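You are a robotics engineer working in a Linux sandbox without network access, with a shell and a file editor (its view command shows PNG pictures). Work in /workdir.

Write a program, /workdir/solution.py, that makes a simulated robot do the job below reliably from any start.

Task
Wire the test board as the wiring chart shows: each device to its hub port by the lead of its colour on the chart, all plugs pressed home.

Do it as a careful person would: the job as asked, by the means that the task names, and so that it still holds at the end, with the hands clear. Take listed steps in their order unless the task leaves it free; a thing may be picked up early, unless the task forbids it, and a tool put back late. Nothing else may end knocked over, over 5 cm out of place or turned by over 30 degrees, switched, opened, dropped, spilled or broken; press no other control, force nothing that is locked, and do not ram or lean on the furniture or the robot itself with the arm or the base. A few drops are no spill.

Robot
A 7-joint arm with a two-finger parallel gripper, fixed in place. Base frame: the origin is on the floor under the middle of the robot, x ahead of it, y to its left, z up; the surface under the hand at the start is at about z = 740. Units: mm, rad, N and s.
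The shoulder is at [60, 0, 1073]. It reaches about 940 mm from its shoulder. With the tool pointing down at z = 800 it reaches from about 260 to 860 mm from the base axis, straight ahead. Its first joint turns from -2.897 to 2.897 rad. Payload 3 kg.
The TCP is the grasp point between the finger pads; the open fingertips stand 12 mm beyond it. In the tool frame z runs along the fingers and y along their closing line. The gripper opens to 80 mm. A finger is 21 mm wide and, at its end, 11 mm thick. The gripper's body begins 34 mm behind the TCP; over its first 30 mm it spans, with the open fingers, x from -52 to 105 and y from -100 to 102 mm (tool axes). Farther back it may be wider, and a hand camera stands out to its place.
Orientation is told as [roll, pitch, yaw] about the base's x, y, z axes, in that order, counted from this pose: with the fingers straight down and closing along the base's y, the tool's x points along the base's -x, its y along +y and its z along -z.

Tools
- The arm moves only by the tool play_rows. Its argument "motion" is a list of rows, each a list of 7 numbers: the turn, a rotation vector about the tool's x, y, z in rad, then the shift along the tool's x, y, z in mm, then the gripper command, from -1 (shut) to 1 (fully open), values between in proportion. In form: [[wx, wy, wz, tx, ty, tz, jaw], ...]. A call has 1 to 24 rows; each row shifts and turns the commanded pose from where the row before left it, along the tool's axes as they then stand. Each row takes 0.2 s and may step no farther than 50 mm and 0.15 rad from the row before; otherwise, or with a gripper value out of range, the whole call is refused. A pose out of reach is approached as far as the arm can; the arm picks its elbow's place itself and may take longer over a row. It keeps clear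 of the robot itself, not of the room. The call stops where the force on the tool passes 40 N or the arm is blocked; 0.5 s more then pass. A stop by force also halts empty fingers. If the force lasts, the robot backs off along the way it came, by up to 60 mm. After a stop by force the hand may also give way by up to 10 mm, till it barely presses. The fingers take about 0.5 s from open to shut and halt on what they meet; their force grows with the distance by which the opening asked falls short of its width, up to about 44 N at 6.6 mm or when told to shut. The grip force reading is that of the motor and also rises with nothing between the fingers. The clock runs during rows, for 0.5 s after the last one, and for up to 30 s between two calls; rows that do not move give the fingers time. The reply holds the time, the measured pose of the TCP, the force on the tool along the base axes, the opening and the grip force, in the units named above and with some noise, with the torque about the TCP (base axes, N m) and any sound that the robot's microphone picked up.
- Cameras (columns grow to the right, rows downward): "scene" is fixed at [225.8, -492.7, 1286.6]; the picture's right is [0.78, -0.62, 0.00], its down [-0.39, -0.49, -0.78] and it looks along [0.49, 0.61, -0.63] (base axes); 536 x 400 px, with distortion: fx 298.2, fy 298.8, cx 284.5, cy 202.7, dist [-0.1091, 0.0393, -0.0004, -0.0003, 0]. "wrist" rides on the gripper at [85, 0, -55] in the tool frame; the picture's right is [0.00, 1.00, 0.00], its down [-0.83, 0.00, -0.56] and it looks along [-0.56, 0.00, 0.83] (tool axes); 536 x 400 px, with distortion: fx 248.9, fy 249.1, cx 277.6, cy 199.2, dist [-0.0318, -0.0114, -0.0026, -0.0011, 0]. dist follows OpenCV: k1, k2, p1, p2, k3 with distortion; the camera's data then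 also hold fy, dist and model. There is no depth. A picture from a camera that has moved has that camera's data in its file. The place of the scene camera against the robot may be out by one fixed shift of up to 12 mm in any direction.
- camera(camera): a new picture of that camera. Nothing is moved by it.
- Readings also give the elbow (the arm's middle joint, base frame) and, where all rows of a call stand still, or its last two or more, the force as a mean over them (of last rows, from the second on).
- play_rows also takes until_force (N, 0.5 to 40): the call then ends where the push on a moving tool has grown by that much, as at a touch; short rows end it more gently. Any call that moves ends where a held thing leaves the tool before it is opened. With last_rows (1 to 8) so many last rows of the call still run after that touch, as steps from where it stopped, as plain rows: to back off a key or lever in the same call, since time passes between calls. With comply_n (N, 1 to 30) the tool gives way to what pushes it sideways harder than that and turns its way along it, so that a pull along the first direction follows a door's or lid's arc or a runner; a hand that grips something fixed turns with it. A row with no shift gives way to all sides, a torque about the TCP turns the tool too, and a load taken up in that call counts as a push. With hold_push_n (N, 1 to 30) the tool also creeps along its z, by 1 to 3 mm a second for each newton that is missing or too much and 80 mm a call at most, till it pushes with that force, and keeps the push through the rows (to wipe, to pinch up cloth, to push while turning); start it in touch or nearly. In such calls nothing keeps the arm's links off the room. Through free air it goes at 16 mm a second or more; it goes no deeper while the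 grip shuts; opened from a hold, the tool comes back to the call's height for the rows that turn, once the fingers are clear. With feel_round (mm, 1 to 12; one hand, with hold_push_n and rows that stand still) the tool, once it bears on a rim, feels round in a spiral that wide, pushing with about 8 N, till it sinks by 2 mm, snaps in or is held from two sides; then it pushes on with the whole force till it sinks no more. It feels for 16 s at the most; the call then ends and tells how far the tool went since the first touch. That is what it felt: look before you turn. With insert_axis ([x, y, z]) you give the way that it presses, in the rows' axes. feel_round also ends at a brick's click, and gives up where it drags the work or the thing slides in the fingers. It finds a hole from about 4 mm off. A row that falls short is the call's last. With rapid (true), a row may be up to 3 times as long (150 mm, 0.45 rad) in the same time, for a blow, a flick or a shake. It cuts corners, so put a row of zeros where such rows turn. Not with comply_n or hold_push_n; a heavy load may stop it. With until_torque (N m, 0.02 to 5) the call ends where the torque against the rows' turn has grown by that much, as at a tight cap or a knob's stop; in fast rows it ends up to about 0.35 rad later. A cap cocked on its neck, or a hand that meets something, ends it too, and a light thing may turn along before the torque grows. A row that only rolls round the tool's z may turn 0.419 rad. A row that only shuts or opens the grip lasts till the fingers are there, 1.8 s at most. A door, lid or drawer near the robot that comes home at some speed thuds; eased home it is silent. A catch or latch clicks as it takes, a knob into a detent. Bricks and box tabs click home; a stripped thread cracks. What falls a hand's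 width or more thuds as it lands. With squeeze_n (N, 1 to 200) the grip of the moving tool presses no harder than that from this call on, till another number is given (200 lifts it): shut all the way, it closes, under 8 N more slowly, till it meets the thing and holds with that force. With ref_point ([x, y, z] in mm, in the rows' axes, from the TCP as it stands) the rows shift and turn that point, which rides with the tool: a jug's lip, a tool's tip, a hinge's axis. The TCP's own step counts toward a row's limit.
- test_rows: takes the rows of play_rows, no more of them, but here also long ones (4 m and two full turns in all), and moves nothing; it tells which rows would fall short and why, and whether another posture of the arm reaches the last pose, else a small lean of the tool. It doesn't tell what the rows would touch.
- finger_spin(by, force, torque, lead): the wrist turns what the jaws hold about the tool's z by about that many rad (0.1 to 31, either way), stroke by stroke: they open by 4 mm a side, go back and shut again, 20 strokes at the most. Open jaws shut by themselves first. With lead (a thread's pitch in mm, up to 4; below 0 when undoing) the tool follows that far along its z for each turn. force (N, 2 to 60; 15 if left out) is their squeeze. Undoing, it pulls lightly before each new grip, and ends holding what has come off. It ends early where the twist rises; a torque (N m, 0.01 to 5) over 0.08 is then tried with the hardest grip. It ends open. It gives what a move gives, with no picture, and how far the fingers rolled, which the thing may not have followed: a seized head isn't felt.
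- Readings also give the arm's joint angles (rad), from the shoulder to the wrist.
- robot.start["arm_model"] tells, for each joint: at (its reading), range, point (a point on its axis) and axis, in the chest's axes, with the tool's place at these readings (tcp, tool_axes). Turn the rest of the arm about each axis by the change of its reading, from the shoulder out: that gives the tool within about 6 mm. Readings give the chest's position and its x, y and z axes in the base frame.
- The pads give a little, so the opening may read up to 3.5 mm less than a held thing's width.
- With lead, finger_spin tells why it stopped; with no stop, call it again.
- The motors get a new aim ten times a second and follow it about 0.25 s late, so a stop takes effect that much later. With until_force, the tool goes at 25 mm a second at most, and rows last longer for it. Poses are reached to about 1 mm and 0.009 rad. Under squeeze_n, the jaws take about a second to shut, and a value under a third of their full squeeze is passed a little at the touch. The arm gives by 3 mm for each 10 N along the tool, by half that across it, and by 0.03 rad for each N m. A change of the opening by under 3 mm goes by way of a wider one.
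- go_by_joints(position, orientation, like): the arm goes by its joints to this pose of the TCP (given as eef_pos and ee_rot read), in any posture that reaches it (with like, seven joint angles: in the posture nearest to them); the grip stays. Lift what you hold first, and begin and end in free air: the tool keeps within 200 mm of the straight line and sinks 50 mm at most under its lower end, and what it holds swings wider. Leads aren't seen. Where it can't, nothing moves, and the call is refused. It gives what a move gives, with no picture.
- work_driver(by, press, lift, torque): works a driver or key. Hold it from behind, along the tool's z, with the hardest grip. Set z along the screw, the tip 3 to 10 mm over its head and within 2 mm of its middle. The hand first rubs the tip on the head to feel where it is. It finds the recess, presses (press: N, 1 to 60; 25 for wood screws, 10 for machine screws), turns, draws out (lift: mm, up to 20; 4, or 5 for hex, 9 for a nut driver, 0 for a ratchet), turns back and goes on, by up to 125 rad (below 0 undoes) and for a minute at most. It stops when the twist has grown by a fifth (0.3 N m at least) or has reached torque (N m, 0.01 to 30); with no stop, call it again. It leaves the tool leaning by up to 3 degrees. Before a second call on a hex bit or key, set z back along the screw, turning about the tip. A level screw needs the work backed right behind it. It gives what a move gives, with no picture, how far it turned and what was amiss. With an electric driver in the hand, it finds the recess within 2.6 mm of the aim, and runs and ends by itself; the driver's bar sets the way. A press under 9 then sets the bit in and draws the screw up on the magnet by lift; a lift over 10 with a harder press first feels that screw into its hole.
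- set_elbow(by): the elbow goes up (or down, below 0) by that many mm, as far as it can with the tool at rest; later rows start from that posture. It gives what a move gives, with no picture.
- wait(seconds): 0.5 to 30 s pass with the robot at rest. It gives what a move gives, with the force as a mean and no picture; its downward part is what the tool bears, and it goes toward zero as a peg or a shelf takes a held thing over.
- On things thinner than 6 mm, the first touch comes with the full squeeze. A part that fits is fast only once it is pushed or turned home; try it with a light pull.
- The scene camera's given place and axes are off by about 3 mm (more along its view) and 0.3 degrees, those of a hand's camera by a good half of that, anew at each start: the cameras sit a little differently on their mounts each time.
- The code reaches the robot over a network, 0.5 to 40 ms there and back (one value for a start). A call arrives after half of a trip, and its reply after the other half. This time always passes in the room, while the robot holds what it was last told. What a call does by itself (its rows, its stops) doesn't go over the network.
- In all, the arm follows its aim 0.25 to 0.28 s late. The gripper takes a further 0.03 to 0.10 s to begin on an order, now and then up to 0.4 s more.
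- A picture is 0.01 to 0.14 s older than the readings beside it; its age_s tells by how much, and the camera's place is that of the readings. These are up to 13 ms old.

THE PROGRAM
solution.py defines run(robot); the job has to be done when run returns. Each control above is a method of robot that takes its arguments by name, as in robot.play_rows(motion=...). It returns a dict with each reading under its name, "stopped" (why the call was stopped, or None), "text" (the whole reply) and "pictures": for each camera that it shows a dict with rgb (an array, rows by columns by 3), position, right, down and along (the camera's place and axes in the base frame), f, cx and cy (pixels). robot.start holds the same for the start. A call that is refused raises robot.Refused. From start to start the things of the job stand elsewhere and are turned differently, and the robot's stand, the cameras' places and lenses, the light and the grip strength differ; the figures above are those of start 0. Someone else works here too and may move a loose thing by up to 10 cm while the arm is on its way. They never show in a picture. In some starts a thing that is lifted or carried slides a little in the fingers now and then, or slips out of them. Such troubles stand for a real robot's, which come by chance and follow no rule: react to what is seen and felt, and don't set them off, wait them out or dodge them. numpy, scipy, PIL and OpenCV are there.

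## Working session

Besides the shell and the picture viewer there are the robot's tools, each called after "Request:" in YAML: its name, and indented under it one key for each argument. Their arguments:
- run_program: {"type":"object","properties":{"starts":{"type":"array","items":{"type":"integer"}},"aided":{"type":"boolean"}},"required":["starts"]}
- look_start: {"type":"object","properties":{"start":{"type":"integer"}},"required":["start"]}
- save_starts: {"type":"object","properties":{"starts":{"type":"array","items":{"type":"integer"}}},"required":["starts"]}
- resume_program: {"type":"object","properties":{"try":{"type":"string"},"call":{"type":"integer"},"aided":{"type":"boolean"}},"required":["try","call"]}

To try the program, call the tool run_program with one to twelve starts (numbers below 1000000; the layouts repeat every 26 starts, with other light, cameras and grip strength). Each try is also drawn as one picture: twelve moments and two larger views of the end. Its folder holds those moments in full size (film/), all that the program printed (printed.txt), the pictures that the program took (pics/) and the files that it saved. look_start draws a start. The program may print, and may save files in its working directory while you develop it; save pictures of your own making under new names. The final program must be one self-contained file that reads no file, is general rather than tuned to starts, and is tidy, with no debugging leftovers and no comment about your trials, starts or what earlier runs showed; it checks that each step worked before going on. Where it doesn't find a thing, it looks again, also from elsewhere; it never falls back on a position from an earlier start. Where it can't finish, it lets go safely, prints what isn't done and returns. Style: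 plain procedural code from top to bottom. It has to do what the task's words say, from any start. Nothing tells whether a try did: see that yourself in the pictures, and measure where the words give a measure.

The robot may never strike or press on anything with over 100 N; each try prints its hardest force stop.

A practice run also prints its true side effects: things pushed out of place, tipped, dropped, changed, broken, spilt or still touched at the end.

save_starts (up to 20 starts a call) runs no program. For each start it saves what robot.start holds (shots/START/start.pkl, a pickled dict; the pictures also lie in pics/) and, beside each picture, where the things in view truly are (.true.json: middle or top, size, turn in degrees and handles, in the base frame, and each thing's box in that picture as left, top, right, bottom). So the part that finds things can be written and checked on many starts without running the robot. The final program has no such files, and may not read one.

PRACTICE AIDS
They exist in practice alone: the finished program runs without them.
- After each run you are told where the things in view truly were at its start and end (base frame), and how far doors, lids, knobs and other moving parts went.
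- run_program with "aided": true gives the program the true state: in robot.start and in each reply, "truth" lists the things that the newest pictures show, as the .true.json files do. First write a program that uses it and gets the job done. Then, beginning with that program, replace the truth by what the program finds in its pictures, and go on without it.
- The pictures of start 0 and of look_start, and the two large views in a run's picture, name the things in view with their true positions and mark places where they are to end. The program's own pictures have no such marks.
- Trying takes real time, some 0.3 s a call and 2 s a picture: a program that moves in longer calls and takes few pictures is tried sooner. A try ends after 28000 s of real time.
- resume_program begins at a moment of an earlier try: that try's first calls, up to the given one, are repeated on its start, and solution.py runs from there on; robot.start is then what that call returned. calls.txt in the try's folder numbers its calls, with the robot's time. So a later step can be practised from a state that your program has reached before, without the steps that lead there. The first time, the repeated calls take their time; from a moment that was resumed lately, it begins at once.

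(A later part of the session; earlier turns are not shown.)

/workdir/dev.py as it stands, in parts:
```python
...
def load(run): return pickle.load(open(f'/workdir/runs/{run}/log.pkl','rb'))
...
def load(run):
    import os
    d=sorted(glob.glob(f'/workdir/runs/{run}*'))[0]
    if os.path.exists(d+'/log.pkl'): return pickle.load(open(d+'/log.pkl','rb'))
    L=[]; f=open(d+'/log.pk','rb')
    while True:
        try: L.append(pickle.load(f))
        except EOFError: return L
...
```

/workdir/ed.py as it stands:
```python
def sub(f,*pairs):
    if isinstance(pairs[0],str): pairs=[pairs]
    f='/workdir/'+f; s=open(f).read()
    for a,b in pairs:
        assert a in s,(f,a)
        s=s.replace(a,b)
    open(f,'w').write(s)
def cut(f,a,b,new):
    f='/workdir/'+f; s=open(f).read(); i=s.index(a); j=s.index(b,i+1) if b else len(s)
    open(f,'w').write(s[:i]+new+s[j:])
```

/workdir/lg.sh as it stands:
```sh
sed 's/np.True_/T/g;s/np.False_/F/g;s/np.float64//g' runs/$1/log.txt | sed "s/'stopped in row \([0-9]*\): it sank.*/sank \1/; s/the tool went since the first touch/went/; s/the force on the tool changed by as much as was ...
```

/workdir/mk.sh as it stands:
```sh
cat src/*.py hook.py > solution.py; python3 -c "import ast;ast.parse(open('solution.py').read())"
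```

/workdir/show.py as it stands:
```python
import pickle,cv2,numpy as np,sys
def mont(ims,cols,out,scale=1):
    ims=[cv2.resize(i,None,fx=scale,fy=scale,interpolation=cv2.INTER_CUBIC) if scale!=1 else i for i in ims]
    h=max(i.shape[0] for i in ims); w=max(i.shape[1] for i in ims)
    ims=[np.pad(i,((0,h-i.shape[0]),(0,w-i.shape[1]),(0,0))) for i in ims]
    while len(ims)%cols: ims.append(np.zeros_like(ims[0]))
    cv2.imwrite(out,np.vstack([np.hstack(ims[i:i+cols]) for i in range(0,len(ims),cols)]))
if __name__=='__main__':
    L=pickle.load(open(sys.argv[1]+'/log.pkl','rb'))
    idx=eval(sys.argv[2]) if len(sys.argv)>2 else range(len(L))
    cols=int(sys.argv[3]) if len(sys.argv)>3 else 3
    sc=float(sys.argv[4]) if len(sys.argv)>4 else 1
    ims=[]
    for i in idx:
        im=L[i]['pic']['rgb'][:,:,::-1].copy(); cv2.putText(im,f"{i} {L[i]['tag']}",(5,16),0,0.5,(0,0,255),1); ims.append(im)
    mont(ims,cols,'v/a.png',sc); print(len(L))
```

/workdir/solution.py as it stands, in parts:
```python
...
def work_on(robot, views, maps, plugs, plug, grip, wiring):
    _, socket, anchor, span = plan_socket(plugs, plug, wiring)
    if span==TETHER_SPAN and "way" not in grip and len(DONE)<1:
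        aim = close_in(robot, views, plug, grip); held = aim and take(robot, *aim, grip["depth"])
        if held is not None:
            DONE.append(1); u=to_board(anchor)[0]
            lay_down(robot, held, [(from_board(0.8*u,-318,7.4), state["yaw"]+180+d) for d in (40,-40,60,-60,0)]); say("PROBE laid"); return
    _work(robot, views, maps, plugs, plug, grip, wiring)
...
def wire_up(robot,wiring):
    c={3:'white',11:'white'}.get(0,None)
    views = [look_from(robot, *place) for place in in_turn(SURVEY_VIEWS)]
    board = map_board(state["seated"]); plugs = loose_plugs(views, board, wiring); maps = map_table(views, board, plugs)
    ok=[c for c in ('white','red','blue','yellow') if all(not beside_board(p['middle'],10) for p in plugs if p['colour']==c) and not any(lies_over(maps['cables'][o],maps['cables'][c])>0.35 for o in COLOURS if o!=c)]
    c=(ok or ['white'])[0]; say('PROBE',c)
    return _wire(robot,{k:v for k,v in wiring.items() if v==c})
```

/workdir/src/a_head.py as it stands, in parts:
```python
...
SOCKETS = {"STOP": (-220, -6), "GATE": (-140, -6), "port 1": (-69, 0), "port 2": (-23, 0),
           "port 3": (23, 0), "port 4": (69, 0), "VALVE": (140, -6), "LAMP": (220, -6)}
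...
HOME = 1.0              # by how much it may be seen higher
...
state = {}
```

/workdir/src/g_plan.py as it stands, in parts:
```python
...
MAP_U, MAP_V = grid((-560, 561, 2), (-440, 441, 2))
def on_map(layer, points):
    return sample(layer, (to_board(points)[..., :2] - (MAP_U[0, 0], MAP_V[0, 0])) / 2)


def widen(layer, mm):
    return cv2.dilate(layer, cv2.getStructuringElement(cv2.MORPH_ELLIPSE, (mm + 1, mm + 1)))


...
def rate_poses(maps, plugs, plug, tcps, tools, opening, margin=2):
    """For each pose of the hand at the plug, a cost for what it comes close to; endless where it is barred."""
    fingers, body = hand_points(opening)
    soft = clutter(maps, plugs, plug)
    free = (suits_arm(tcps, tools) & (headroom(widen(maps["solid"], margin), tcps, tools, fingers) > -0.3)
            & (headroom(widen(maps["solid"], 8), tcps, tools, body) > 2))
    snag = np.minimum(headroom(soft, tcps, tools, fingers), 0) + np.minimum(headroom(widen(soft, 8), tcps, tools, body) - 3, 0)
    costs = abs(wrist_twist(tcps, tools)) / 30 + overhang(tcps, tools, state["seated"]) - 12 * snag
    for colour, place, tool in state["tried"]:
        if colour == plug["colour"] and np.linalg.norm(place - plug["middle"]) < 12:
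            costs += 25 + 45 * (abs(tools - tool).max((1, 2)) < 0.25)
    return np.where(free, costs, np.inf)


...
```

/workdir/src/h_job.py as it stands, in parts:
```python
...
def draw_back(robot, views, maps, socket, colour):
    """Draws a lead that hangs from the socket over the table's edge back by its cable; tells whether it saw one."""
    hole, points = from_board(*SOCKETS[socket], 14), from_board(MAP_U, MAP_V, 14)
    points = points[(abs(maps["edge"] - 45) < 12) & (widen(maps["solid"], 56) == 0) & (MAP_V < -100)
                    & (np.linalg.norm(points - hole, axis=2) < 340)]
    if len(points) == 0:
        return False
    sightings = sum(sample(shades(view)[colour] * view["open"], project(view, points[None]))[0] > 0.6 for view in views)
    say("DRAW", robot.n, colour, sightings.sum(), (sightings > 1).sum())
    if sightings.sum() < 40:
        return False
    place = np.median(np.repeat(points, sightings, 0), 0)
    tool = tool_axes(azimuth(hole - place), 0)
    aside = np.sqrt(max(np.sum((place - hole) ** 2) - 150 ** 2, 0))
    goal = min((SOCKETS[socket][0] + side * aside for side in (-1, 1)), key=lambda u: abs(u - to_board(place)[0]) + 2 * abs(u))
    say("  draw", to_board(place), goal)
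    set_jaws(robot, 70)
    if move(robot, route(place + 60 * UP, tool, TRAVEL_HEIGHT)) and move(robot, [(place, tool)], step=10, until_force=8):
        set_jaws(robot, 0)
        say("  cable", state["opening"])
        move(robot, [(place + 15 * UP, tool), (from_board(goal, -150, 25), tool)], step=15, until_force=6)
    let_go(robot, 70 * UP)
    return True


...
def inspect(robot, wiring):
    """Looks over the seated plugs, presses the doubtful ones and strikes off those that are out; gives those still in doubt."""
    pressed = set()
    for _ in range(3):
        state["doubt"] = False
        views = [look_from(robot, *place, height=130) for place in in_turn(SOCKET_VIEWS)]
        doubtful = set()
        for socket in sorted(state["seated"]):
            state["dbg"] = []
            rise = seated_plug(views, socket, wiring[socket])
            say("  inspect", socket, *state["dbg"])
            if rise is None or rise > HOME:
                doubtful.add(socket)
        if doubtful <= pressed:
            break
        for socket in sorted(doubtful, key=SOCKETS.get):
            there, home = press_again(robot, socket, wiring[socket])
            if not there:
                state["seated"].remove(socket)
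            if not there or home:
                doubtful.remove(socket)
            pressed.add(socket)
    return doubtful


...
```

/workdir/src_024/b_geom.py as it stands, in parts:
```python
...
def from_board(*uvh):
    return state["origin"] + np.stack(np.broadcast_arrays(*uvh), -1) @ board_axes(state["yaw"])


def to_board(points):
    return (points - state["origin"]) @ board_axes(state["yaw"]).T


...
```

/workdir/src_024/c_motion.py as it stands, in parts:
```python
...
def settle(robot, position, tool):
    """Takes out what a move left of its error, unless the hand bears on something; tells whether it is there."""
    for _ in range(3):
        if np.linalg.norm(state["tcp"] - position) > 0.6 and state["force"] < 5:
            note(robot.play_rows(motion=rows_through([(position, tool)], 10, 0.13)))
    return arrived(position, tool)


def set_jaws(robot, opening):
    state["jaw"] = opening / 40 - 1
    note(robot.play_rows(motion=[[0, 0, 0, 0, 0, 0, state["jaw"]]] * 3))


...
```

```bash
cd /workdir && for s in 3 11 12; do sh lg.sh 026_start$s | grep -v "  plug" | sed -n '/PROBE laid/,$p' | cut -c1-170 | head -14; done; python3 - <<'E'
from dev import *
L=load('026_start3')
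n=[i for i,l in enumerate(L) if l['tag'].startswith('close_in')][1]
print(n)
idx=[n+k for k in (2,6,7,8,11,12)]
ims=[L[i]['pic']['rgb'][:,:,::-1].copy() for i in idx]
mont(ims,3,'v/a.png',1)
state.update(L[-1]['state'])
print([(p['name'][0],to_board(np.array(p['centre'])).round().astype(int).tolist(),p['tilt']) for p in L[n+2]['truth'] if p['name'].endswith('e plug')])
E
```

```text
PROBE laid
SURVEY 126 25 165
SURVEY 156 35 193
TAKE 157 white [106.8,-302.7,7.4] -> aside -107 32 6.70 [119.5,0.,0.]
  close 0.13 [-0.,0.,0.] 0.26 err[-13.3, 20.2, 30.5] tilt41
MISS 161 31.60 [-0.8,-2.1,65.3]
SURVEY 174 39 233
SURVEY 204 49 260
TAKE 205 white [121.6,-300.4,7.4] -> port 1 -148 32 6.70 [17.1,-2.4,-0.]
  close 0.05 [-0.3,0.1,0.] 1.04 err[-1.5, 11.5, 30.5] tilt41
MISS 209 31.70 [0.1,3.,67.5]
SURVEY 222 53 297
SURVEY 252 63 325
TAKE 253 white [107.,-302.1,7.4] -> aside -81 32 6.70 [-60.6,0.,0.]
PROBE laid
SURVEY 141 31 194
   off 169 [-0.4,1.2,7.] 0.00 [0.503, 0.716, -0.194, 1.183, 0.07, 1.381, -0.459]
SURVEY 172 41 221
TAKE 173 white [77.7,-304.4,7.4] -> aside -107 32 6.70 [119.5,0.,0.]
  close 0.03 [-0.,-0.,0.] 0.21 err[-13.0, 18.4, 30.2] tilt40
MISS 177 31.70 [1.2,-3.2,65.1]
SURVEY 190 45 260
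SURVEY 220 55 286
TAKE 221 white [76.9,-303.9,7.4] -> aside -81 32 6.70 [-67.2,0.,0.]
  close 0.36 [0.,-0.1,0.] 0.24 err[-13.2, 19.3, 30.2] tilt40
MISS 225 31.60 [-0.9,-1.2,62.1]
SURVEY 238 59 329
SURVEY 268 69 357
PROBE laid
SURVEY 112 21 161
SURVEY 142 31 188
TAKE 143 white [102.3,-303.,7.4] -> aside -108 32 6.70 [117.7,0.,0.]
  close 0.12 [0.,0.,0.] 0.17 err[-14.1, 19.3, 29.3] tilt42
MISS 147 32.10 [1.6,0.2,65.6]
SURVEY 160 35 226
SURVEY 190 45 254
TAKE 191 white [102.4,-302.7,7.4] -> aside -80 32 6.70 [-66.6,0.,0.]
  close 0.32 [0.,-0.,0.] 0.61 err[-13.8, 19.5, 29.3] tilt42
MISS 195 32.20 [0.9,-1.5,63.2]
SURVEY 208 49 288
SURVEY 238 59 319
TAKE 239 white [102.5,-303.2,7.4] -> aside -48 32 6.70 [119.3,18.,0.]
23
[('w', [130, -308, -23], 41), ('w', [140, -6, 52], 1), ('b', [-284, -128, 7], 90), ('b', [124, -149, 7], 90)]
```

View /workdir/v/a.png

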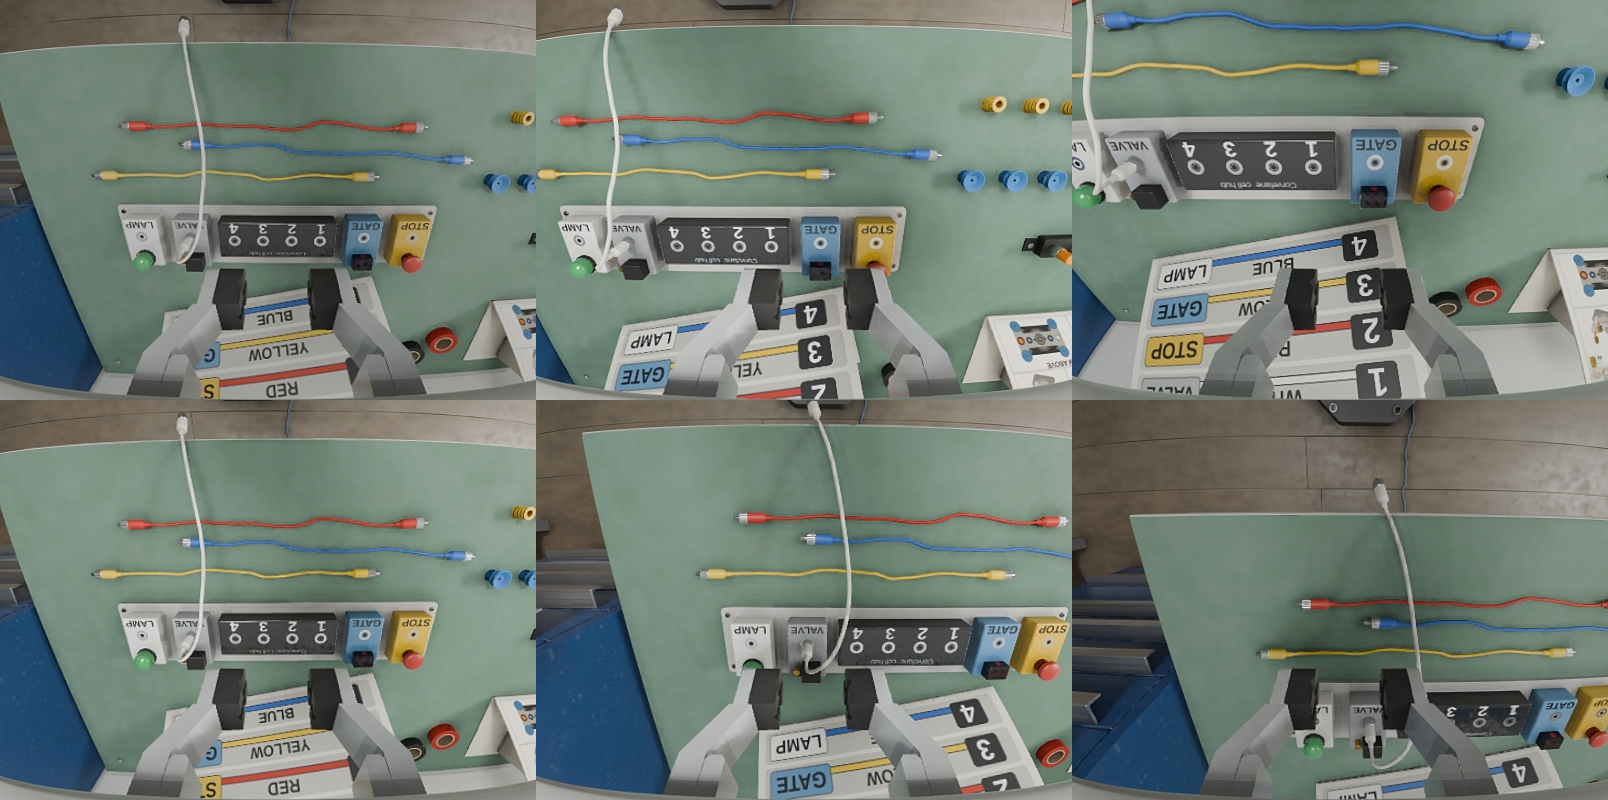

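```bash
cd /workdir && tail -18 solution.py > probe_edge.py && python3 - <<'E'
from ed import *
sub('src/g_plan.py','''    for colour, place, tool in state["tried"]:
        if colour == plug["colour"] and np.linalg.norm(place - plug["middle"]) < 12:
            costs += 25 + 45 * (abs(tools - tool).max((1, 2)) < 0.25)
    return np.where(free, costs, np.inf)''','''    tried = [tool for colour, place, tool in state["tried"]
             if colour == plug["colour"] and np.linalg.norm(place - plug["middle"]) < 12]
    for tool in tried:
        costs += 25 + 45 * (abs(tools - tool).max((1, 2)) < 0.25)
    hanging = to_board(plug["middle"])[1] < -100 and on_map(widen(maps["edge"], 8), plug["middle"][None, None]).item() == 0
    return np.where(free & (len(tried) < 6 and not hanging), costs, np.inf)''')
E
head -3 probe_edge.py; sed -i '/^_work=/,$!d' probe_edge.py; sed -i "s/('white','red','blue','yellow') if all/(('red','blue','white') if state['origin'][0]>600 else ('white',) if state['origin'][0]>450 else ('yellow','blue')) if all/; s/0.8\*u,-318/(0.8*u if state['origin'][0]<600 else u-90),-318/" probe_edge.py; sh mk.sh; cat probe_edge.py >> solution.py; python3 -c "import solution"
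```

```text
        if plug is not None: work_on(robot, views, maps, plugs, plug, grip, wiring)
_work=work_on; DONE=[]
def work_on(robot, views, maps, plugs, plug, grip, wiring):
```

Request:
run_program:
  starts: [3,11,12]
  aided: true

```text
start 3: the program ran to its end; ended at 341 s after 241 calls; force stops 1, the hardest at 40 N; side effects: none; picture: runs/027_start3/film.png
truly, at the start (base frame, mm): red lead middle [347.0, 492.0, 743.0]; red plug middle [204.0, 637.0, 747.0], turned 45.0 degrees; red plug middle [492.0, 348.0, 747.0], turned 45.0 degrees; yellow lead middle [445.0, 503.0, 743.0]; yellow plug middle [301.0, 647.0, 747.0], turned 45.0 degrees; yellow plug middle [588.0, 358.0, 747.0], turned 45.0 degrees; white lead middle [292.0, 445.0, 743.0]; white plug middle [152.0, 593.0, 747.0], turned 43.0 degrees; white plug middle [432.0, 297.0, 747.0], turned 43.0 degrees; blue lead middle [313.0, 580.0, 743.0]; blue plug middle [176.0, 732.0, 747.0], turned 42.0 degrees; blue plug middle [449.0, 429.0, 747.0], turned 42.0 degrees
truly, at the end (base frame, mm): red lead middle [348.0, 493.0, 743.0]; red plug middle [203.0, 636.0, 747.0], turned 47.0 degrees; red plug middle [492.0, 348.0, 747.0], turned 45.0 degrees; yellow lead middle [445.0, 503.0, 743.0]; yellow plug middle [301.0, 647.0, 747.0], turned 45.0 degrees; yellow plug middle [588.0, 358.0, 747.0], turned 45.0 degrees; white lead middle [488.0, 606.0, 889.0]; white plug middle [418.0, 671.0, 792.0], turned 113.0 degrees; white plug middle [562.0, 519.0, 792.0], turned -113.0 degrees; blue lead middle [313.0, 580.0, 743.0]; blue plug middle [176.0, 732.0, 747.0], turned 42.0 degrees; blue plug middle [449.0, 429.0, 747.0], turned 42.0 degrees
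The board is wired.

start 11: the program ran to its end; ended at 318 s after 255 calls; force stops 0; side effects: none; picture: runs/027_start11/film.png
truly, at the start (base frame, mm): red lead middle [546.0, 396.0, 743.0]; red plug middle [398.0, 536.0, 747.0], turned 47.0 degrees; red plug middle [694.0, 256.0, 747.0], turned 47.0 degrees; yellow lead middle [567.0, 497.0, 743.0]; yellow plug middle [421.0, 639.0, 747.0], turned 46.0 degrees; yellow plug middle [713.0, 354.0, 747.0], turned 46.0 degrees; white lead middle [402.0, 400.0, 743.0]; white plug middle [260.0, 547.0, 747.0], turned 44.0 degrees; white plug middle [543.0, 254.0, 747.0], turned 44.0 degrees; blue lead middle [429.0, 529.0, 743.0]; blue plug middle [277.0, 665.0, 747.0], turned 48.0 degrees; blue plug middle [581.0, 394.0, 747.0], turned 48.0 degrees
truly, at the end (base frame, mm): red lead middle [523.0, 649.0, 890.0]; red plug middle [449.0, 704.0, 792.0], turned 113.0 degrees; red plug middle [592.0, 568.0, 792.0], turned -113.0 degrees; yellow lead middle [567.0, 497.0, 743.0]; yellow plug middle [421.0, 639.0, 747.0], turned 46.0 degrees; yellow plug middle [713.0, 354.0, 747.0], turned 46.0 degrees; white lead middle [396.0, 407.0, 743.0]; white plug middle [253.0, 554.0, 747.0], turned 44.0 degrees; white plug middle [537.0, 260.0, 747.0], turned 45.0 degrees; blue lead middle [431.0, 531.0, 744.0]; blue plug middle [281.0, 669.0, 747.0], turned -132.0 degrees; blue plug middle [585.0, 398.0, 747.0], turned 46.0 degrees; wiring chart middle [814.0, 668.0, 873.0], turned -28.0 degrees
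Not done: no plug is known to sit home in STOP

start 12: the program ran to its end; ended at 308 s after 217 calls; force stops 0; side effects: none; picture: runs/027_start12/film.png
truly, at the start (base frame, mm): red lead middle [255.0, 509.0, 744.0]; red plug middle [108.0, 650.0, 747.0], turned 47.0 degrees; red plug middle [404.0, 370.0, 748.0], turned 43.0 degrees; yellow lead middle [319.0, 579.0, 743.0]; yellow plug middle [181.0, 728.0, 747.0], turned 43.0 degrees; yellow plug middle [457.0, 429.0, 747.0], turned 43.0 degrees; white lead middle [175.0, 524.0, 743.0]; white plug middle [30.0, 667.0, 747.0], turned 45.0 degrees; white plug middle [320.0, 381.0, 747.0], turned 45.0 degrees; blue lead middle [329.0, 455.0, 743.0]; blue plug middle [220.0, 627.0, 747.0], turned 32.0 degrees; blue plug middle [438.0, 283.0, 747.0], turned 32.0 degrees
truly, at the end (base frame, mm): red lead middle [253.0, 514.0, 744.0]; red plug middle [105.0, 654.0, 747.0], turned 52.0 degrees; red plug middle [400.0, 373.0, 748.0], turned 43.0 degrees; yellow lead middle [319.0, 579.0, 743.0]; yellow plug middle [181.0, 728.0, 747.0], turned 43.0 degrees; yellow plug middle [457.0, 429.0, 747.0], turned 43.0 degrees; white lead middle [416.0, 608.0, 888.0]; white plug middle [347.0, 671.0, 792.0], turned 113.0 degrees; white plug middle [491.0, 519.0, 792.0], turned -113.0 degrees; blue lead middle [329.0, 455.0, 743.0]; blue plug middle [220.0, 627.0, 747.0], turned 33.0 degrees; blue plug middle [438.0, 283.0, 747.0], turned 32.0 degrees
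The board is wired.
```

```bash
cd /workdir && for s in 3 11 12; do echo == $s; sh lg.sh 027_start$s | grep -v "  plug\|close\|gripped\|held" | sed -n '/PROBE laid/,$p' | cut -c1-230 | head -34; done
```

```text
== 3
PROBE laid
SURVEY 128 25 175
SURVEY 158 35 204
DRAW 158 white 256 55
  draw [122.,-240.,14.] -40.49
   # 162 play_rows ['stopped in row 1: the force on the tool passed its limit at 40 N (the readings are from after the stop)'] [0.7, 0.7, -1.2] [0.866, 0.503, -0.016, 2.388, 0.028, 0.244, 0.11]
  cable 13.10
   off 184 [-5.7,-2.9,3.7] 0.01 [0.915, 0.471, -0.075, 1.63, 0.033, 1.04, 0.035]
SURVEY 196 45 273
TAKE 197 white [-17.,-229.1,7.4] -> port 1 -147 32 6.70 [11.9,48.,-0.]
   # 222 play_rows ['went: [-0.2, -0.4, -6.7]', 'heard: snap', sank 14
  pressed True [-0.5,0.3,-10.]
DOUBT port 1 [0.1, 0.54, 0.55, 0.35]
  inspect VALVE [0.0, 0.36, 0.78, 0.46] [-0.1, 0.39, 0.45, 0.45]
  inspect port 1 [0.2, 0.46, 0.75, 0.37] [0.1, 0.51, 0.51, 0.35] [-0.2, 0.5, 0.48, 0.31]
== 11
PROBE laid
SURVEY 114 21 143
   off 118 [-2.8,-6.2,0.8] 0.00 [0.67, 0.286, -0.182, 1.934, -0.01, 1.124, -0.286]
   off 143 [4.3,-5.,0.6] 0.00 [1.182, 0.707, 0.023, 1.203, 0.04, 1.361, 0.403]
SURVEY 146 31 169
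DRAW 146 red 211 50
  draw [-118.,-240.,14.] -233.08
  cable 3.30
   off 181 [-6.3,1.1,0.6] 0.00 [0.531, 0.698, -0.225, 1.236, 0.084, 1.351, -0.456]
SURVEY 184 41 219
TAKE 185 red [-221.,-229.7,7.4] -> STOP -146 32 6.70 [-14.2,48.,0.]
   # 210 play_rows ['went: [3.1, 2.6, -8.7]', 'heard: snap', sank 24
  pressed True [0.5,4.3,-8.3]
DOUBT STOP [1.5, 0.73, 1.0, 0.32]
  inspect STOP [1.7, 0.67, 1.0, 0.37] [1.5, 0.66, 1.0, 0.42]
  inspect port 2 [0.3, 0.69, 1.0, 0.44] [0.5, 0.72, 1.0, 0.45] [0.6, 0.71, 1.0, 0.4]
AGAIN 234 STOP 13.10
   off 237 [0.9,0.4,-10.9] 0.02 [1.531, 0.894, -0.468, 1.796, 0.106, -0.14, 0.456]
  SEATED STOP [0.9, 0.72, 1.0, 0.34]
  inspect STOP [1.2, 0.68, 1.0, 0.39] [1.0, 0.62, 1.0, 0.45]
  inspect port 2 [0.3, 0.7, 1.0, 0.44] [0.3, 0.66, 1.0, 0.43] [0.5, 0.67, 1.0, 0.4]
== 12
PROBE laid
SURVEY 109 21 155
SURVEY 139 31 182
DRAW 139 white 253 62
  draw [88.,-240.,14.] -46.97
  cable 3.10
SURVEY 176 41 241
TAKE 177 white [-37.2,-226.1,7.4] -> port 1 -147 32 6.70 [6.1,48.,0.]
   # 198 play_rows ['went: [-0.4, -0.3, -6.7]', 'heard: snap', sank 15
  pressed True [0.1,0.2,-10.4]
DOUBT port 1 [-0.4, 0.53, 0.59, 0.34]
  inspect VALVE [-0.2, 0.32, 0.93, 0.44] [-0.3, 0.29, 0.65, 0.39]
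  inspect port 1 [-0.4, 0.38, 0.97, 0.31] [-0.7, 0.46, 0.73, 0.33] [-0.4, 0.43, 0.72, 0.37]
```

```bash
cd /workdir && python3 - <<'E'
from ed import *
sub('src/h_job.py','hole, points = from_board(*SOCKETS[socket], 14), from_board(MAP_U, MAP_V, 14)','hole, points = from_board(*SOCKETS[socket], 12.7), from_board(MAP_U, MAP_V, 12.7)')
sub('src/h_job.py','''until_force=8):
        set_jaws(robot, 0)''','''until_force=8):
        settle(robot, place, tool)
        set_jaws(robot, 0)''')
sub('src/h_job.py','if rise is None or rise > HOME:','if rise is None or rise > HOME + 0.6 * (socket in pressed):')
E
sh mk.sh
```

```text
(no output)
```

Request:
run_program:
  starts: [0,1,2,4,6,7,10,13,14,15,16,18]
  aided: true

```text
start 0: the program ran to its end; ended at 951 s after 698 calls; force stops 0; side effects: none; picture: runs/028_start0/film.png
truly, at the start (base frame, mm): red lead middle [497.0, 428.0, 751.0]; red plug middle [456.0, 622.0, 784.0], turned 17.0 degrees; red plug middle [581.0, 246.0, 747.0], turned 34.0 degrees; yellow lead middle [442.0, 553.0, 743.0]; yellow plug middle [293.0, 692.0, 747.0], turned 48.0 degrees; yellow plug middle [589.0, 411.0, 747.0], turned 46.0 degrees; white lead middle [353.0, 432.0, 743.0]; white plug middle [217.0, 584.0, 747.0], turned 42.0 degrees; white plug middle [488.0, 279.0, 747.0], turned 42.0 degrees; blue lead middle [446.0, 469.0, 745.0]; blue plug middle [299.0, 610.0, 747.0], turned 45.0 degrees; blue plug middle [588.0, 323.0, 747.0], turned 38.0 degrees; wiring chart middle [684.0, 689.0, 873.0], turned -55.0 degrees
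truly, at the end (base frame, mm): red lead middle [428.0, 645.0, 811.0]; red plug middle [343.0, 738.0, 792.0], turned -79.0 degrees; red plug middle [486.0, 603.0, 792.0], turned -66.0 degrees; yellow lead middle [470.0, 635.0, 895.0]; yellow plug middle [399.0, 682.0, 792.0], turned 67.0 degrees; yellow plug middle [518.0, 570.0, 792.0], turned -158.0 degrees; white lead middle [549.0, 598.0, 856.0]; white plug middle [453.0, 635.0, 793.0], turned 112.0 degrees; white plug middle [597.0, 483.0, 792.0], turned -113.0 degrees; blue lead middle [479.0, 582.0, 819.0]; blue plug middle [551.0, 538.0, 792.0], turned -157.0 degrees; blue plug middle [505.0, 501.0, 747.0], turned 38.0 degrees; wiring chart middle [684.0, 689.0, 873.0], turned -55.0 degrees
Not done: no plug is known to sit home in LAMP

start 1: the program ran to its end; ended at 649 s after 472 calls; force stops 0; side effects: none; picture: runs/028_start1/film.png
truly, at the start (base frame, mm): red lead middle [369.0, 364.0, 743.0]; red plug middle [224.0, 507.0, 747.0], turned 45.0 degrees; red plug middle [514.0, 220.0, 747.0], turned 45.0 degrees; yellow lead middle [409.0, 520.0, 743.0]; yellow plug middle [268.0, 667.0, 747.0], turned 44.0 degrees; yellow plug middle [550.0, 373.0, 747.0], turned 44.0 degrees; white lead middle [296.0, 401.0, 743.0]; white plug middle [144.0, 537.0, 747.0], turned 48.0 degrees; white plug middle [447.0, 265.0, 747.0], turned 48.0 degrees; blue lead middle [421.0, 430.0, 743.0]; blue plug middle [277.0, 573.0, 747.0], turned 45.0 degrees; blue plug middle [566.0, 287.0, 747.0], turned 45.0 degrees
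truly, at the end (base frame, mm): red lead middle [409.0, 646.0, 879.0]; red plug middle [307.0, 703.0, 792.0], turned 21.0 degrees; red plug middle [450.0, 568.0, 792.0], turned -112.0 degrees; yellow lead middle [452.0, 594.0, 881.0]; yellow plug middle [363.0, 646.0, 792.0], turned -157.0 degrees; yellow plug middle [483.0, 535.0, 792.0], turned 27.0 degrees; white lead middle [507.0, 552.0, 879.0]; white plug middle [417.0, 600.0, 792.0], turned 112.0 degrees; white plug middle [561.0, 448.0, 792.0], turned -113.0 degrees; blue lead middle [574.0, 470.0, 893.0]; blue plug middle [515.0, 503.0, 792.0], turned 112.0 degrees; blue plug middle [618.0, 392.0, 792.0], turned -108.0 degrees; suction cup middle [151.0, 733.0, 753.0], turned 45.0 degrees; buffer sleeve middle [71.0, 672.0, 752.0], turned 45.0 degrees; suction cup middle [107.0, 777.0, 753.0], turned 45.0 degrees; buffer sleeve middle [28.0, 714.0, 752.0], turned 45.0 degrees
truly, parts that move: top tool cabinet drawer slides from 0 (shut) to 375 (open) mm: 0 at the start, 0 to 0 on the way, 0 at the end
The board is wired.

start 2: the program ran to its end; ended at 766 s after 551 calls; force stops 0; side effects: none; picture: runs/028_start2/film.png
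truly, at the start (base frame, mm): red lead middle [462.0, 357.0, 743.0]; red plug middle [308.0, 486.0, 747.0], turned 45.0 degrees; red plug middle [613.0, 223.0, 747.0], turned 42.0 degrees; yellow lead middle [368.0, 493.0, 743.0]; yellow plug middle [199.0, 608.0, 747.0], turned 56.0 degrees; yellow plug middle [536.0, 378.0, 747.0], turned 56.0 degrees; white lead middle [243.0, 441.0, 743.0]; white plug middle [101.0, 587.0, 747.0], turned 44.0 degrees; white plug middle [385.0, 294.0, 747.0], turned 44.0 degrees; blue lead middle [419.0, 414.0, 745.0]; blue plug middle [287.0, 570.0, 748.0], turned 37.0 degrees; blue plug middle [551.0, 260.0, 747.0], turned 43.0 degrees
truly, at the end (base frame, mm): red lead middle [419.0, 609.0, 890.0]; red plug middle [342.0, 667.0, 792.0], turned -158.0 degrees; red plug middle [486.0, 532.0, 792.0], turned 23.0 degrees; yellow lead middle [472.0, 561.0, 895.0]; yellow plug middle [399.0, 611.0, 792.0], turned 67.0 degrees; yellow plug middle [519.0, 500.0, 792.0], turned -157.0 degrees; white lead middle [535.0, 509.0, 886.0]; white plug middle [454.0, 565.0, 792.0], turned 112.0 degrees; white plug middle [597.0, 413.0, 792.0], turned -112.0 degrees; blue lead middle [610.0, 434.0, 894.0]; blue plug middle [551.0, 467.0, 792.0], turned 112.0 degrees; blue plug middle [653.0, 356.0, 792.0], turned -111.0 degrees; suction cup middle [187.0, 697.0, 753.0], turned 45.0 degrees; buffer sleeve middle [106.0, 636.0, 752.0], turned 45.0 degrees; suction cup middle [142.0, 742.0, 753.0], turned 45.0 degrees; buffer sleeve middle [64.0, 679.0, 752.0], turned 45.0 degrees
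truly, parts that move: top tool cabinet drawer slides from 0 (shut) to 375 (open) mm: 0 at the start, 0 to 0 on the way, 0 at the end; second tool cabinet drawer slides from 0 (shut) to 375 (open) mm: 0 at the start, 0 to 0 on the way, 0 at the end
The board is wired.

start 4: the program ran to its end; ended at 678 s after 485 calls; force stops 0; side effects: none; picture: runs/028_start4/film.png
truly, at the start (base frame, mm): red lead middle [283.0, 490.0, 743.0]; red plug middle [142.0, 637.0, 747.0], turned 44.0 degrees; red plug middle [424.0, 343.0, 747.0], turned 44.0 degrees; yellow lead middle [443.0, 422.0, 743.0]; yellow plug middle [296.0, 563.0, 747.0], turned 46.0 degrees; yellow plug middle [590.0, 280.0, 747.0], turned 46.0 degrees; white lead middle [335.0, 386.0, 743.0]; white plug middle [179.0, 518.0, 747.0], turned 50.0 degrees; white plug middle [490.0, 254.0, 747.0], turned 50.0 degrees; blue lead middle [309.0, 501.0, 744.0]; blue plug middle [183.0, 654.0, 747.0], turned 47.0 degrees; blue plug middle [356.0, 313.0, 747.0], turned -10.0 degrees; wiring chart middle [589.0, 669.0, 873.0], turned -45.0 degrees
truly, at the end (base frame, mm): red lead middle [386.0, 653.0, 891.0]; red plug middle [307.0, 703.0, 792.0], turned 112.0 degrees; red plug middle [451.0, 568.0, 792.0], turned -114.0 degrees; yellow lead middle [433.0, 611.0, 893.0]; yellow plug middle [363.0, 646.0, 792.0], turned 66.0 degrees; yellow plug middle [483.0, 535.0, 792.0], turned -113.0 degrees; white lead middle [494.0, 539.0, 889.0]; white plug middle [418.0, 600.0, 792.0], turned 111.0 degrees; white plug middle [562.0, 449.0, 792.0], turned -112.0 degrees; blue lead middle [571.0, 472.0, 893.0]; blue plug middle [515.0, 503.0, 792.0], turned 114.0 degrees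; blue plug middle [618.0, 392.0, 792.0], turned -115.0 degrees; wiring chart middle [589.0, 669.0, 873.0], turned -45.0 degrees
The board is wired.

start 6: the program ran to its end; ended at 981 s after 673 calls; force stops 0; side effects: none; picture: runs/028_start6/film.png
truly, at the start (base frame, mm): red lead middle [534.0, 505.0, 743.0]; red plug middle [363.0, 612.0, 747.0], turned 70.0 degrees; red plug middle [679.0, 364.0, 747.0], turned 43.0 degrees; yellow lead middle [460.0, 613.0, 743.0]; yellow plug middle [311.0, 752.0, 747.0], turned 45.0 degrees; yellow plug middle [599.0, 466.0, 747.0], turned 34.0 degrees; white lead middle [455.0, 408.0, 743.0]; white plug middle [311.0, 552.0, 747.0], turned 45.0 degrees; white plug middle [599.0, 264.0, 747.0], turned 45.0 degrees; blue lead middle [436.0, 511.0, 743.0]; blue plug middle [292.0, 655.0, 747.0], turned 45.0 degrees; blue plug middle [580.0, 367.0, 747.0], turned 45.0 degrees
truly, at the end (base frame, mm): red lead middle [474.0, 683.0, 840.0]; red plug middle [378.0, 773.0, 792.0], turned 158.0 degrees; red plug middle [522.0, 640.0, 793.0], turned 161.0 degrees; yellow lead middle [521.0, 673.0, 889.0]; yellow plug middle [434.0, 717.0, 792.0], turned 68.0 degrees; yellow plug middle [554.0, 606.0, 792.0], turned -155.0 degrees; white lead middle [548.0, 612.0, 834.0]; white plug middle [488.0, 671.0, 792.0], turned 112.0 degrees; white plug middle [632.0, 519.0, 792.0], turned -112.0 degrees; blue lead middle [653.0, 548.0, 889.0]; blue plug middle [586.0, 573.0, 792.0], turned 68.0 degrees; blue plug middle [689.0, 462.0, 792.0], turned -112.0 degrees
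The board is wired.

start 7: the program ran to its end; ended at 751 s after 525 calls; force stops 0; side effects: none; picture: runs/028_start7/film.png
truly, at the start (base frame, mm): red lead middle [399.0, 438.0, 747.0]; red plug middle [218.0, 453.0, 747.0], turned 112.0 degrees; red plug middle [537.0, 305.0, 747.0], turned -144.0 degrees; yellow lead middle [320.0, 614.0, 743.0]; yellow plug middle [178.0, 760.0, 747.0], turned 44.0 degrees; yellow plug middle [461.0, 467.0, 747.0], turned 44.0 degrees; white lead middle [310.0, 434.0, 743.0]; white plug middle [145.0, 554.0, 747.0], turned 54.0 degrees; white plug middle [475.0, 314.0, 747.0], turned 54.0 degrees; blue lead middle [261.0, 543.0, 743.0]; blue plug middle [110.0, 680.0, 747.0], turned 48.0 degrees; blue plug middle [411.0, 406.0, 747.0], turned 48.0 degrees
truly, at the end (base frame, mm): red lead middle [331.0, 681.0, 816.0]; red plug middle [236.0, 773.0, 792.0], turned -67.0 degrees; red plug middle [380.0, 638.0, 792.0], turned 112.0 degrees; yellow lead middle [360.0, 672.0, 895.0]; yellow plug middle [293.0, 717.0, 792.0], turned -113.0 degrees; yellow plug middle [412.0, 606.0, 792.0], turned 110.0 degrees; white lead middle [426.0, 585.0, 881.0]; white plug middle [347.0, 671.0, 792.0], turned 115.0 degrees; white plug middle [491.0, 519.0, 792.0], turned -113.0 degrees; blue lead middle [459.0, 547.0, 826.0]; blue plug middle [445.0, 573.0, 792.0], turned 114.0 degrees; blue plug middle [547.0, 462.0, 792.0], turned -158.0 degrees
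The board is wired.

start 10: the program ran to its end; ended at 908 s after 656 calls; force stops 0; side effects: none; picture: runs/028_start10/film.png
truly, at the start (base frame, mm): red lead middle [609.0, 408.0, 743.0]; red plug middle [424.0, 492.0, 747.0], turned 71.0 degrees; red plug middle [787.0, 308.0, 747.0], turned 59.0 degrees; yellow lead middle [577.0, 428.0, 744.0]; yellow plug middle [458.0, 590.0, 747.0], turned 45.0 degrees; yellow plug middle [711.0, 280.0, 747.0], turned 55.0 degrees; white lead middle [393.0, 463.0, 743.0]; white plug middle [274.0, 627.0, 747.0], turned 36.0 degrees; white plug middle [513.0, 298.0, 747.0], turned 36.0 degrees; blue lead middle [521.0, 421.0, 743.0]; blue plug middle [380.0, 568.0, 747.0], turned 45.0 degrees; blue plug middle [662.0, 274.0, 747.0], turned 44.0 degrees
truly, at the end (base frame, mm): red lead middle [547.0, 616.0, 841.0]; red plug middle [448.0, 703.0, 792.0], turned -158.0 degrees; red plug middle [591.0, 567.0, 793.0], turned 5.0 degrees; yellow lead middle [564.0, 562.0, 801.0]; yellow plug middle [505.0, 647.0, 793.0], turned -68.0 degrees; yellow plug middle [624.0, 535.0, 792.0], turned -157.0 degrees; white lead middle [642.0, 545.0, 886.0]; white plug middle [560.0, 601.0, 792.0], turned 113.0 degrees; white plug middle [703.0, 448.0, 792.0], turned -112.0 degrees; blue lead middle [726.0, 458.0, 896.0]; blue plug middle [657.0, 503.0, 792.0], turned 67.0 degrees; blue plug middle [760.0, 392.0, 792.0], turned -158.0 degrees; suction cup middle [293.0, 733.0, 753.0], turned 45.0 degrees; buffer sleeve middle [212.0, 672.0, 752.0], turned 45.0 degrees; suction cup middle [248.0, 777.0, 753.0], turned 45.0 degrees; buffer sleeve middle [170.0, 714.0, 752.0], turned 45.0 degrees
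The board is wired.

start 13: the program ran to its end; ended at 899 s after 654 calls; force stops 0; side effects: none; picture: runs/028_start13/film.png
truly, at the start (base frame, mm): red lead middle [420.0, 421.0, 743.0]; red plug middle [280.0, 570.0, 747.0], turned 42.0 degrees; red plug middle [564.0, 277.0, 747.0], turned 45.0 degrees; yellow lead middle [474.0, 521.0, 743.0]; yellow plug middle [330.0, 665.0, 747.0], turned 45.0 degrees; yellow plug middle [617.0, 376.0, 747.0], turned 45.0 degrees; white lead middle [357.0, 467.0, 743.0]; white plug middle [225.0, 622.0, 747.0], turned 41.0 degrees; white plug middle [490.0, 312.0, 747.0], turned 40.0 degrees; blue lead middle [520.0, 426.0, 743.0]; blue plug middle [356.0, 547.0, 747.0], turned 54.0 degrees; blue plug middle [685.0, 305.0, 747.0], turned 54.0 degrees
truly, at the end (base frame, mm): red lead middle [458.0, 649.0, 892.0]; red plug middle [378.0, 703.0, 792.0], turned 112.0 degrees; red plug middle [522.0, 568.0, 792.0], turned -112.0 degrees; yellow lead middle [502.0, 613.0, 893.0]; yellow plug middle [434.0, 646.0, 792.0], turned 86.0 degrees; yellow plug middle [554.0, 536.0, 792.0], turned -113.0 degrees; white lead middle [574.0, 525.0, 889.0]; white plug middle [489.0, 600.0, 792.0], turned 67.0 degrees; white plug middle [632.0, 448.0, 792.0], turned -157.0 degrees; blue lead middle [640.0, 464.0, 896.0]; blue plug middle [586.0, 502.0, 792.0], turned 69.0 degrees; blue plug middle [689.0, 392.0, 792.0], turned -112.0 degrees; suction cup middle [222.0, 733.0, 753.0], turned 45.0 degrees; buffer sleeve middle [141.0, 672.0, 752.0], turned 45.0 degrees; suction cup middle [177.0, 777.0, 753.0], turned 45.0 degrees; buffer sleeve middle [99.0, 714.0, 752.0], turned 45.0 degrees
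The board is wired.

start 14: the program ran to its end; ended at 672 s after 501 calls; force stops 0; side effects: none; picture: runs/028_start14/film.png
truly, at the start (base frame, mm): red lead middle [480.0, 438.0, 743.0]; red plug middle [334.0, 579.0, 747.0], turned 46.0 degrees; red plug middle [627.0, 296.0, 747.0], turned 46.0 degrees; yellow lead middle [527.0, 533.0, 743.0]; yellow plug middle [666.0, 384.0, 747.0], turned 43.0 degrees; white lead middle [333.0, 543.0, 743.0]; white plug middle [454.0, 379.0, 747.0], turned 36.0 degrees; blue lead middle [439.0, 526.0, 743.0]; blue plug middle [574.0, 373.0, 747.0], turned 41.0 degrees
truly, at the end (base frame, mm): red lead middle [457.0, 716.0, 892.0]; red plug middle [378.0, 774.0, 792.0], turned 112.0 degrees; red plug middle [521.0, 638.0, 792.0], turned -110.0 degrees; yellow lead middle [499.0, 683.0, 892.0]; yellow plug middle [434.0, 716.0, 793.0], turned 111.0 degrees; yellow plug middle [554.0, 606.0, 792.0], turned -112.0 degrees; white lead middle [571.0, 616.0, 885.0]; white plug middle [489.0, 671.0, 792.0], turned 111.0 degrees; white plug middle [632.0, 519.0, 792.0], turned -112.0 degrees; blue lead middle [647.0, 545.0, 891.0]; blue plug middle [587.0, 573.0, 792.0], turned 112.0 degrees; blue plug middle [689.0, 462.0, 792.0], turned -113.0 degrees; suction cup middle [222.0, 803.0, 753.0], turned 45.0 degrees; buffer sleeve middle [142.0, 742.0, 752.0], turned 45.0 degrees; suction cup middle [178.0, 848.0, 753.0], turned 45.0 degrees; buffer sleeve middle [99.0, 785.0, 752.0], turned 45.0 degrees
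The board is wired.

start 15: the program ran to its end; ended at 790 s after 551 calls; force stops 0; side effects: none; picture: runs/028_start15/film.png
truly, at the start (base frame, mm): red lead middle [370.0, 497.0, 743.0]; red plug middle [216.0, 631.0, 747.0], turned 48.0 degrees; red plug middle [530.0, 371.0, 747.0], turned 50.0 degrees; yellow lead middle [502.0, 547.0, 743.0]; yellow plug middle [351.0, 684.0, 747.0], turned 48.0 degrees; yellow plug middle [653.0, 410.0, 747.0], turned 48.0 degrees; white lead middle [503.0, 423.0, 743.0]; white plug middle [341.0, 547.0, 747.0], turned 51.0 degrees; white plug middle [669.0, 306.0, 747.0], turned 56.0 degrees; blue lead middle [551.0, 466.0, 743.0]; blue plug middle [395.0, 597.0, 747.0], turned 50.0 degrees; blue plug middle [707.0, 335.0, 747.0], turned 50.0 degrees
truly, at the end (base frame, mm): red lead middle [494.0, 692.0, 889.0]; red plug middle [413.0, 738.0, 792.0], turned 112.0 degrees; red plug middle [557.0, 603.0, 792.0], turned -112.0 degrees; yellow lead middle [526.0, 637.0, 895.0]; yellow plug middle [470.0, 681.0, 792.0], turned 113.0 degrees; yellow plug middle [589.0, 571.0, 792.0], turned -113.0 degrees; white lead middle [614.0, 561.0, 887.0]; white plug middle [524.0, 636.0, 792.0], turned 67.0 degrees; white plug middle [668.0, 484.0, 792.0], turned -157.0 degrees; blue lead middle [680.0, 505.0, 894.0]; blue plug middle [622.0, 538.0, 792.0], turned 112.0 degrees; blue plug middle [724.0, 427.0, 792.0], turned -111.0 degrees
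The board is wired.

start 16: the program ran to its end; ended at 737 s after 533 calls; force stops 0; side effects: none; picture: runs/028_start16/film.png
truly, at the start (base frame, mm): red lead middle [393.0, 503.0, 743.0]; red plug middle [232.0, 628.0, 747.0], turned 52.0 degrees; red plug middle [554.0, 378.0, 747.0], turned 52.0 degrees; yellow lead middle [376.0, 607.0, 743.0]; yellow plug middle [244.0, 763.0, 747.0], turned 41.0 degrees; yellow plug middle [508.0, 452.0, 747.0], turned 40.0 degrees; white lead middle [344.0, 459.0, 743.0]; white plug middle [172.0, 568.0, 747.0], turned 58.0 degrees; white plug middle [516.0, 350.0, 747.0], turned 58.0 degrees; blue lead middle [287.0, 671.0, 743.0]; blue plug middle [181.0, 845.0, 747.0], turned 31.0 degrees; blue plug middle [376.0, 488.0, 747.0], turned 15.0 degrees
truly, at the end (base frame, mm): red lead middle [348.0, 748.0, 893.0]; red plug middle [271.0, 809.0, 792.0], turned 112.0 degrees; red plug middle [415.0, 674.0, 792.0], turned -112.0 degrees; yellow lead middle [398.0, 715.0, 893.0]; yellow plug middle [328.0, 752.0, 792.0], turned 49.0 degrees; yellow plug middle [448.0, 641.0, 792.0], turned -111.0 degrees; white lead middle [461.0, 646.0, 888.0]; white plug middle [382.0, 707.0, 792.0], turned 111.0 degrees; white plug middle [526.0, 554.0, 792.0], turned -112.0 degrees; blue lead middle [495.0, 584.0, 830.0]; blue plug middle [480.0, 609.0, 792.0], turned 113.0 degrees; blue plug middle [583.0, 498.0, 792.0], turned -156.0 degrees; wiring chart middle [637.0, 779.0, 873.0], turned -54.0 degrees
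The board is wired.

start 18: the program ran to its end; ended at 51 s after 29 calls; force stops 0; side effects: none; picture: runs/028_start18/film.png
truly, at the start (base frame, mm): red lead middle [585.0, 417.0, 743.0]; red plug middle [406.0, 513.0, 747.0], turned 65.0 degrees; red plug middle [762.0, 314.0, 747.0], turned 60.0 degrees; yellow lead middle [526.0, 526.0, 743.0]; yellow plug middle [375.0, 662.0, 747.0], turned 48.0 degrees; yellow plug middle [678.0, 389.0, 747.0], turned 48.0 degrees; white lead middle [375.0, 474.0, 743.0]; white plug middle [228.0, 616.0, 747.0], turned 46.0 degrees; white plug middle [521.0, 332.0, 747.0], turned 46.0 degrees; blue lead middle [501.0, 445.0, 743.0]; blue plug middle [357.0, 589.0, 747.0], turned 45.0 degrees; blue plug middle [646.0, 302.0, 747.0], turned 45.0 degrees
truly, at the end (base frame, mm): red lead middle [585.0, 417.0, 743.0]; red plug middle [406.0, 513.0, 747.0], turned 65.0 degrees; red plug middle [762.0, 314.0, 747.0], turned 60.0 degrees; yellow lead middle [526.0, 526.0, 743.0]; yellow plug middle [375.0, 662.0, 747.0], turned 48.0 degrees; yellow plug middle [678.0, 389.0, 747.0], turned 48.0 degrees; white lead middle [375.0, 474.0, 743.0]; white plug middle [228.0, 616.0, 747.0], turned 46.0 degrees; white plug middle [521.0, 332.0, 747.0], turned 46.0 degrees; blue lead middle [501.0, 445.0, 743.0]; blue plug middle [357.0, 589.0, 747.0], turned 45.0 degrees; blue plug middle [646.0, 302.0, 747.0], turned 45.0 degrees; wiring chart middle [755.0, 713.0, 873.0], turned -44.0 degrees
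Not done: the wiring chart could not be read.
```

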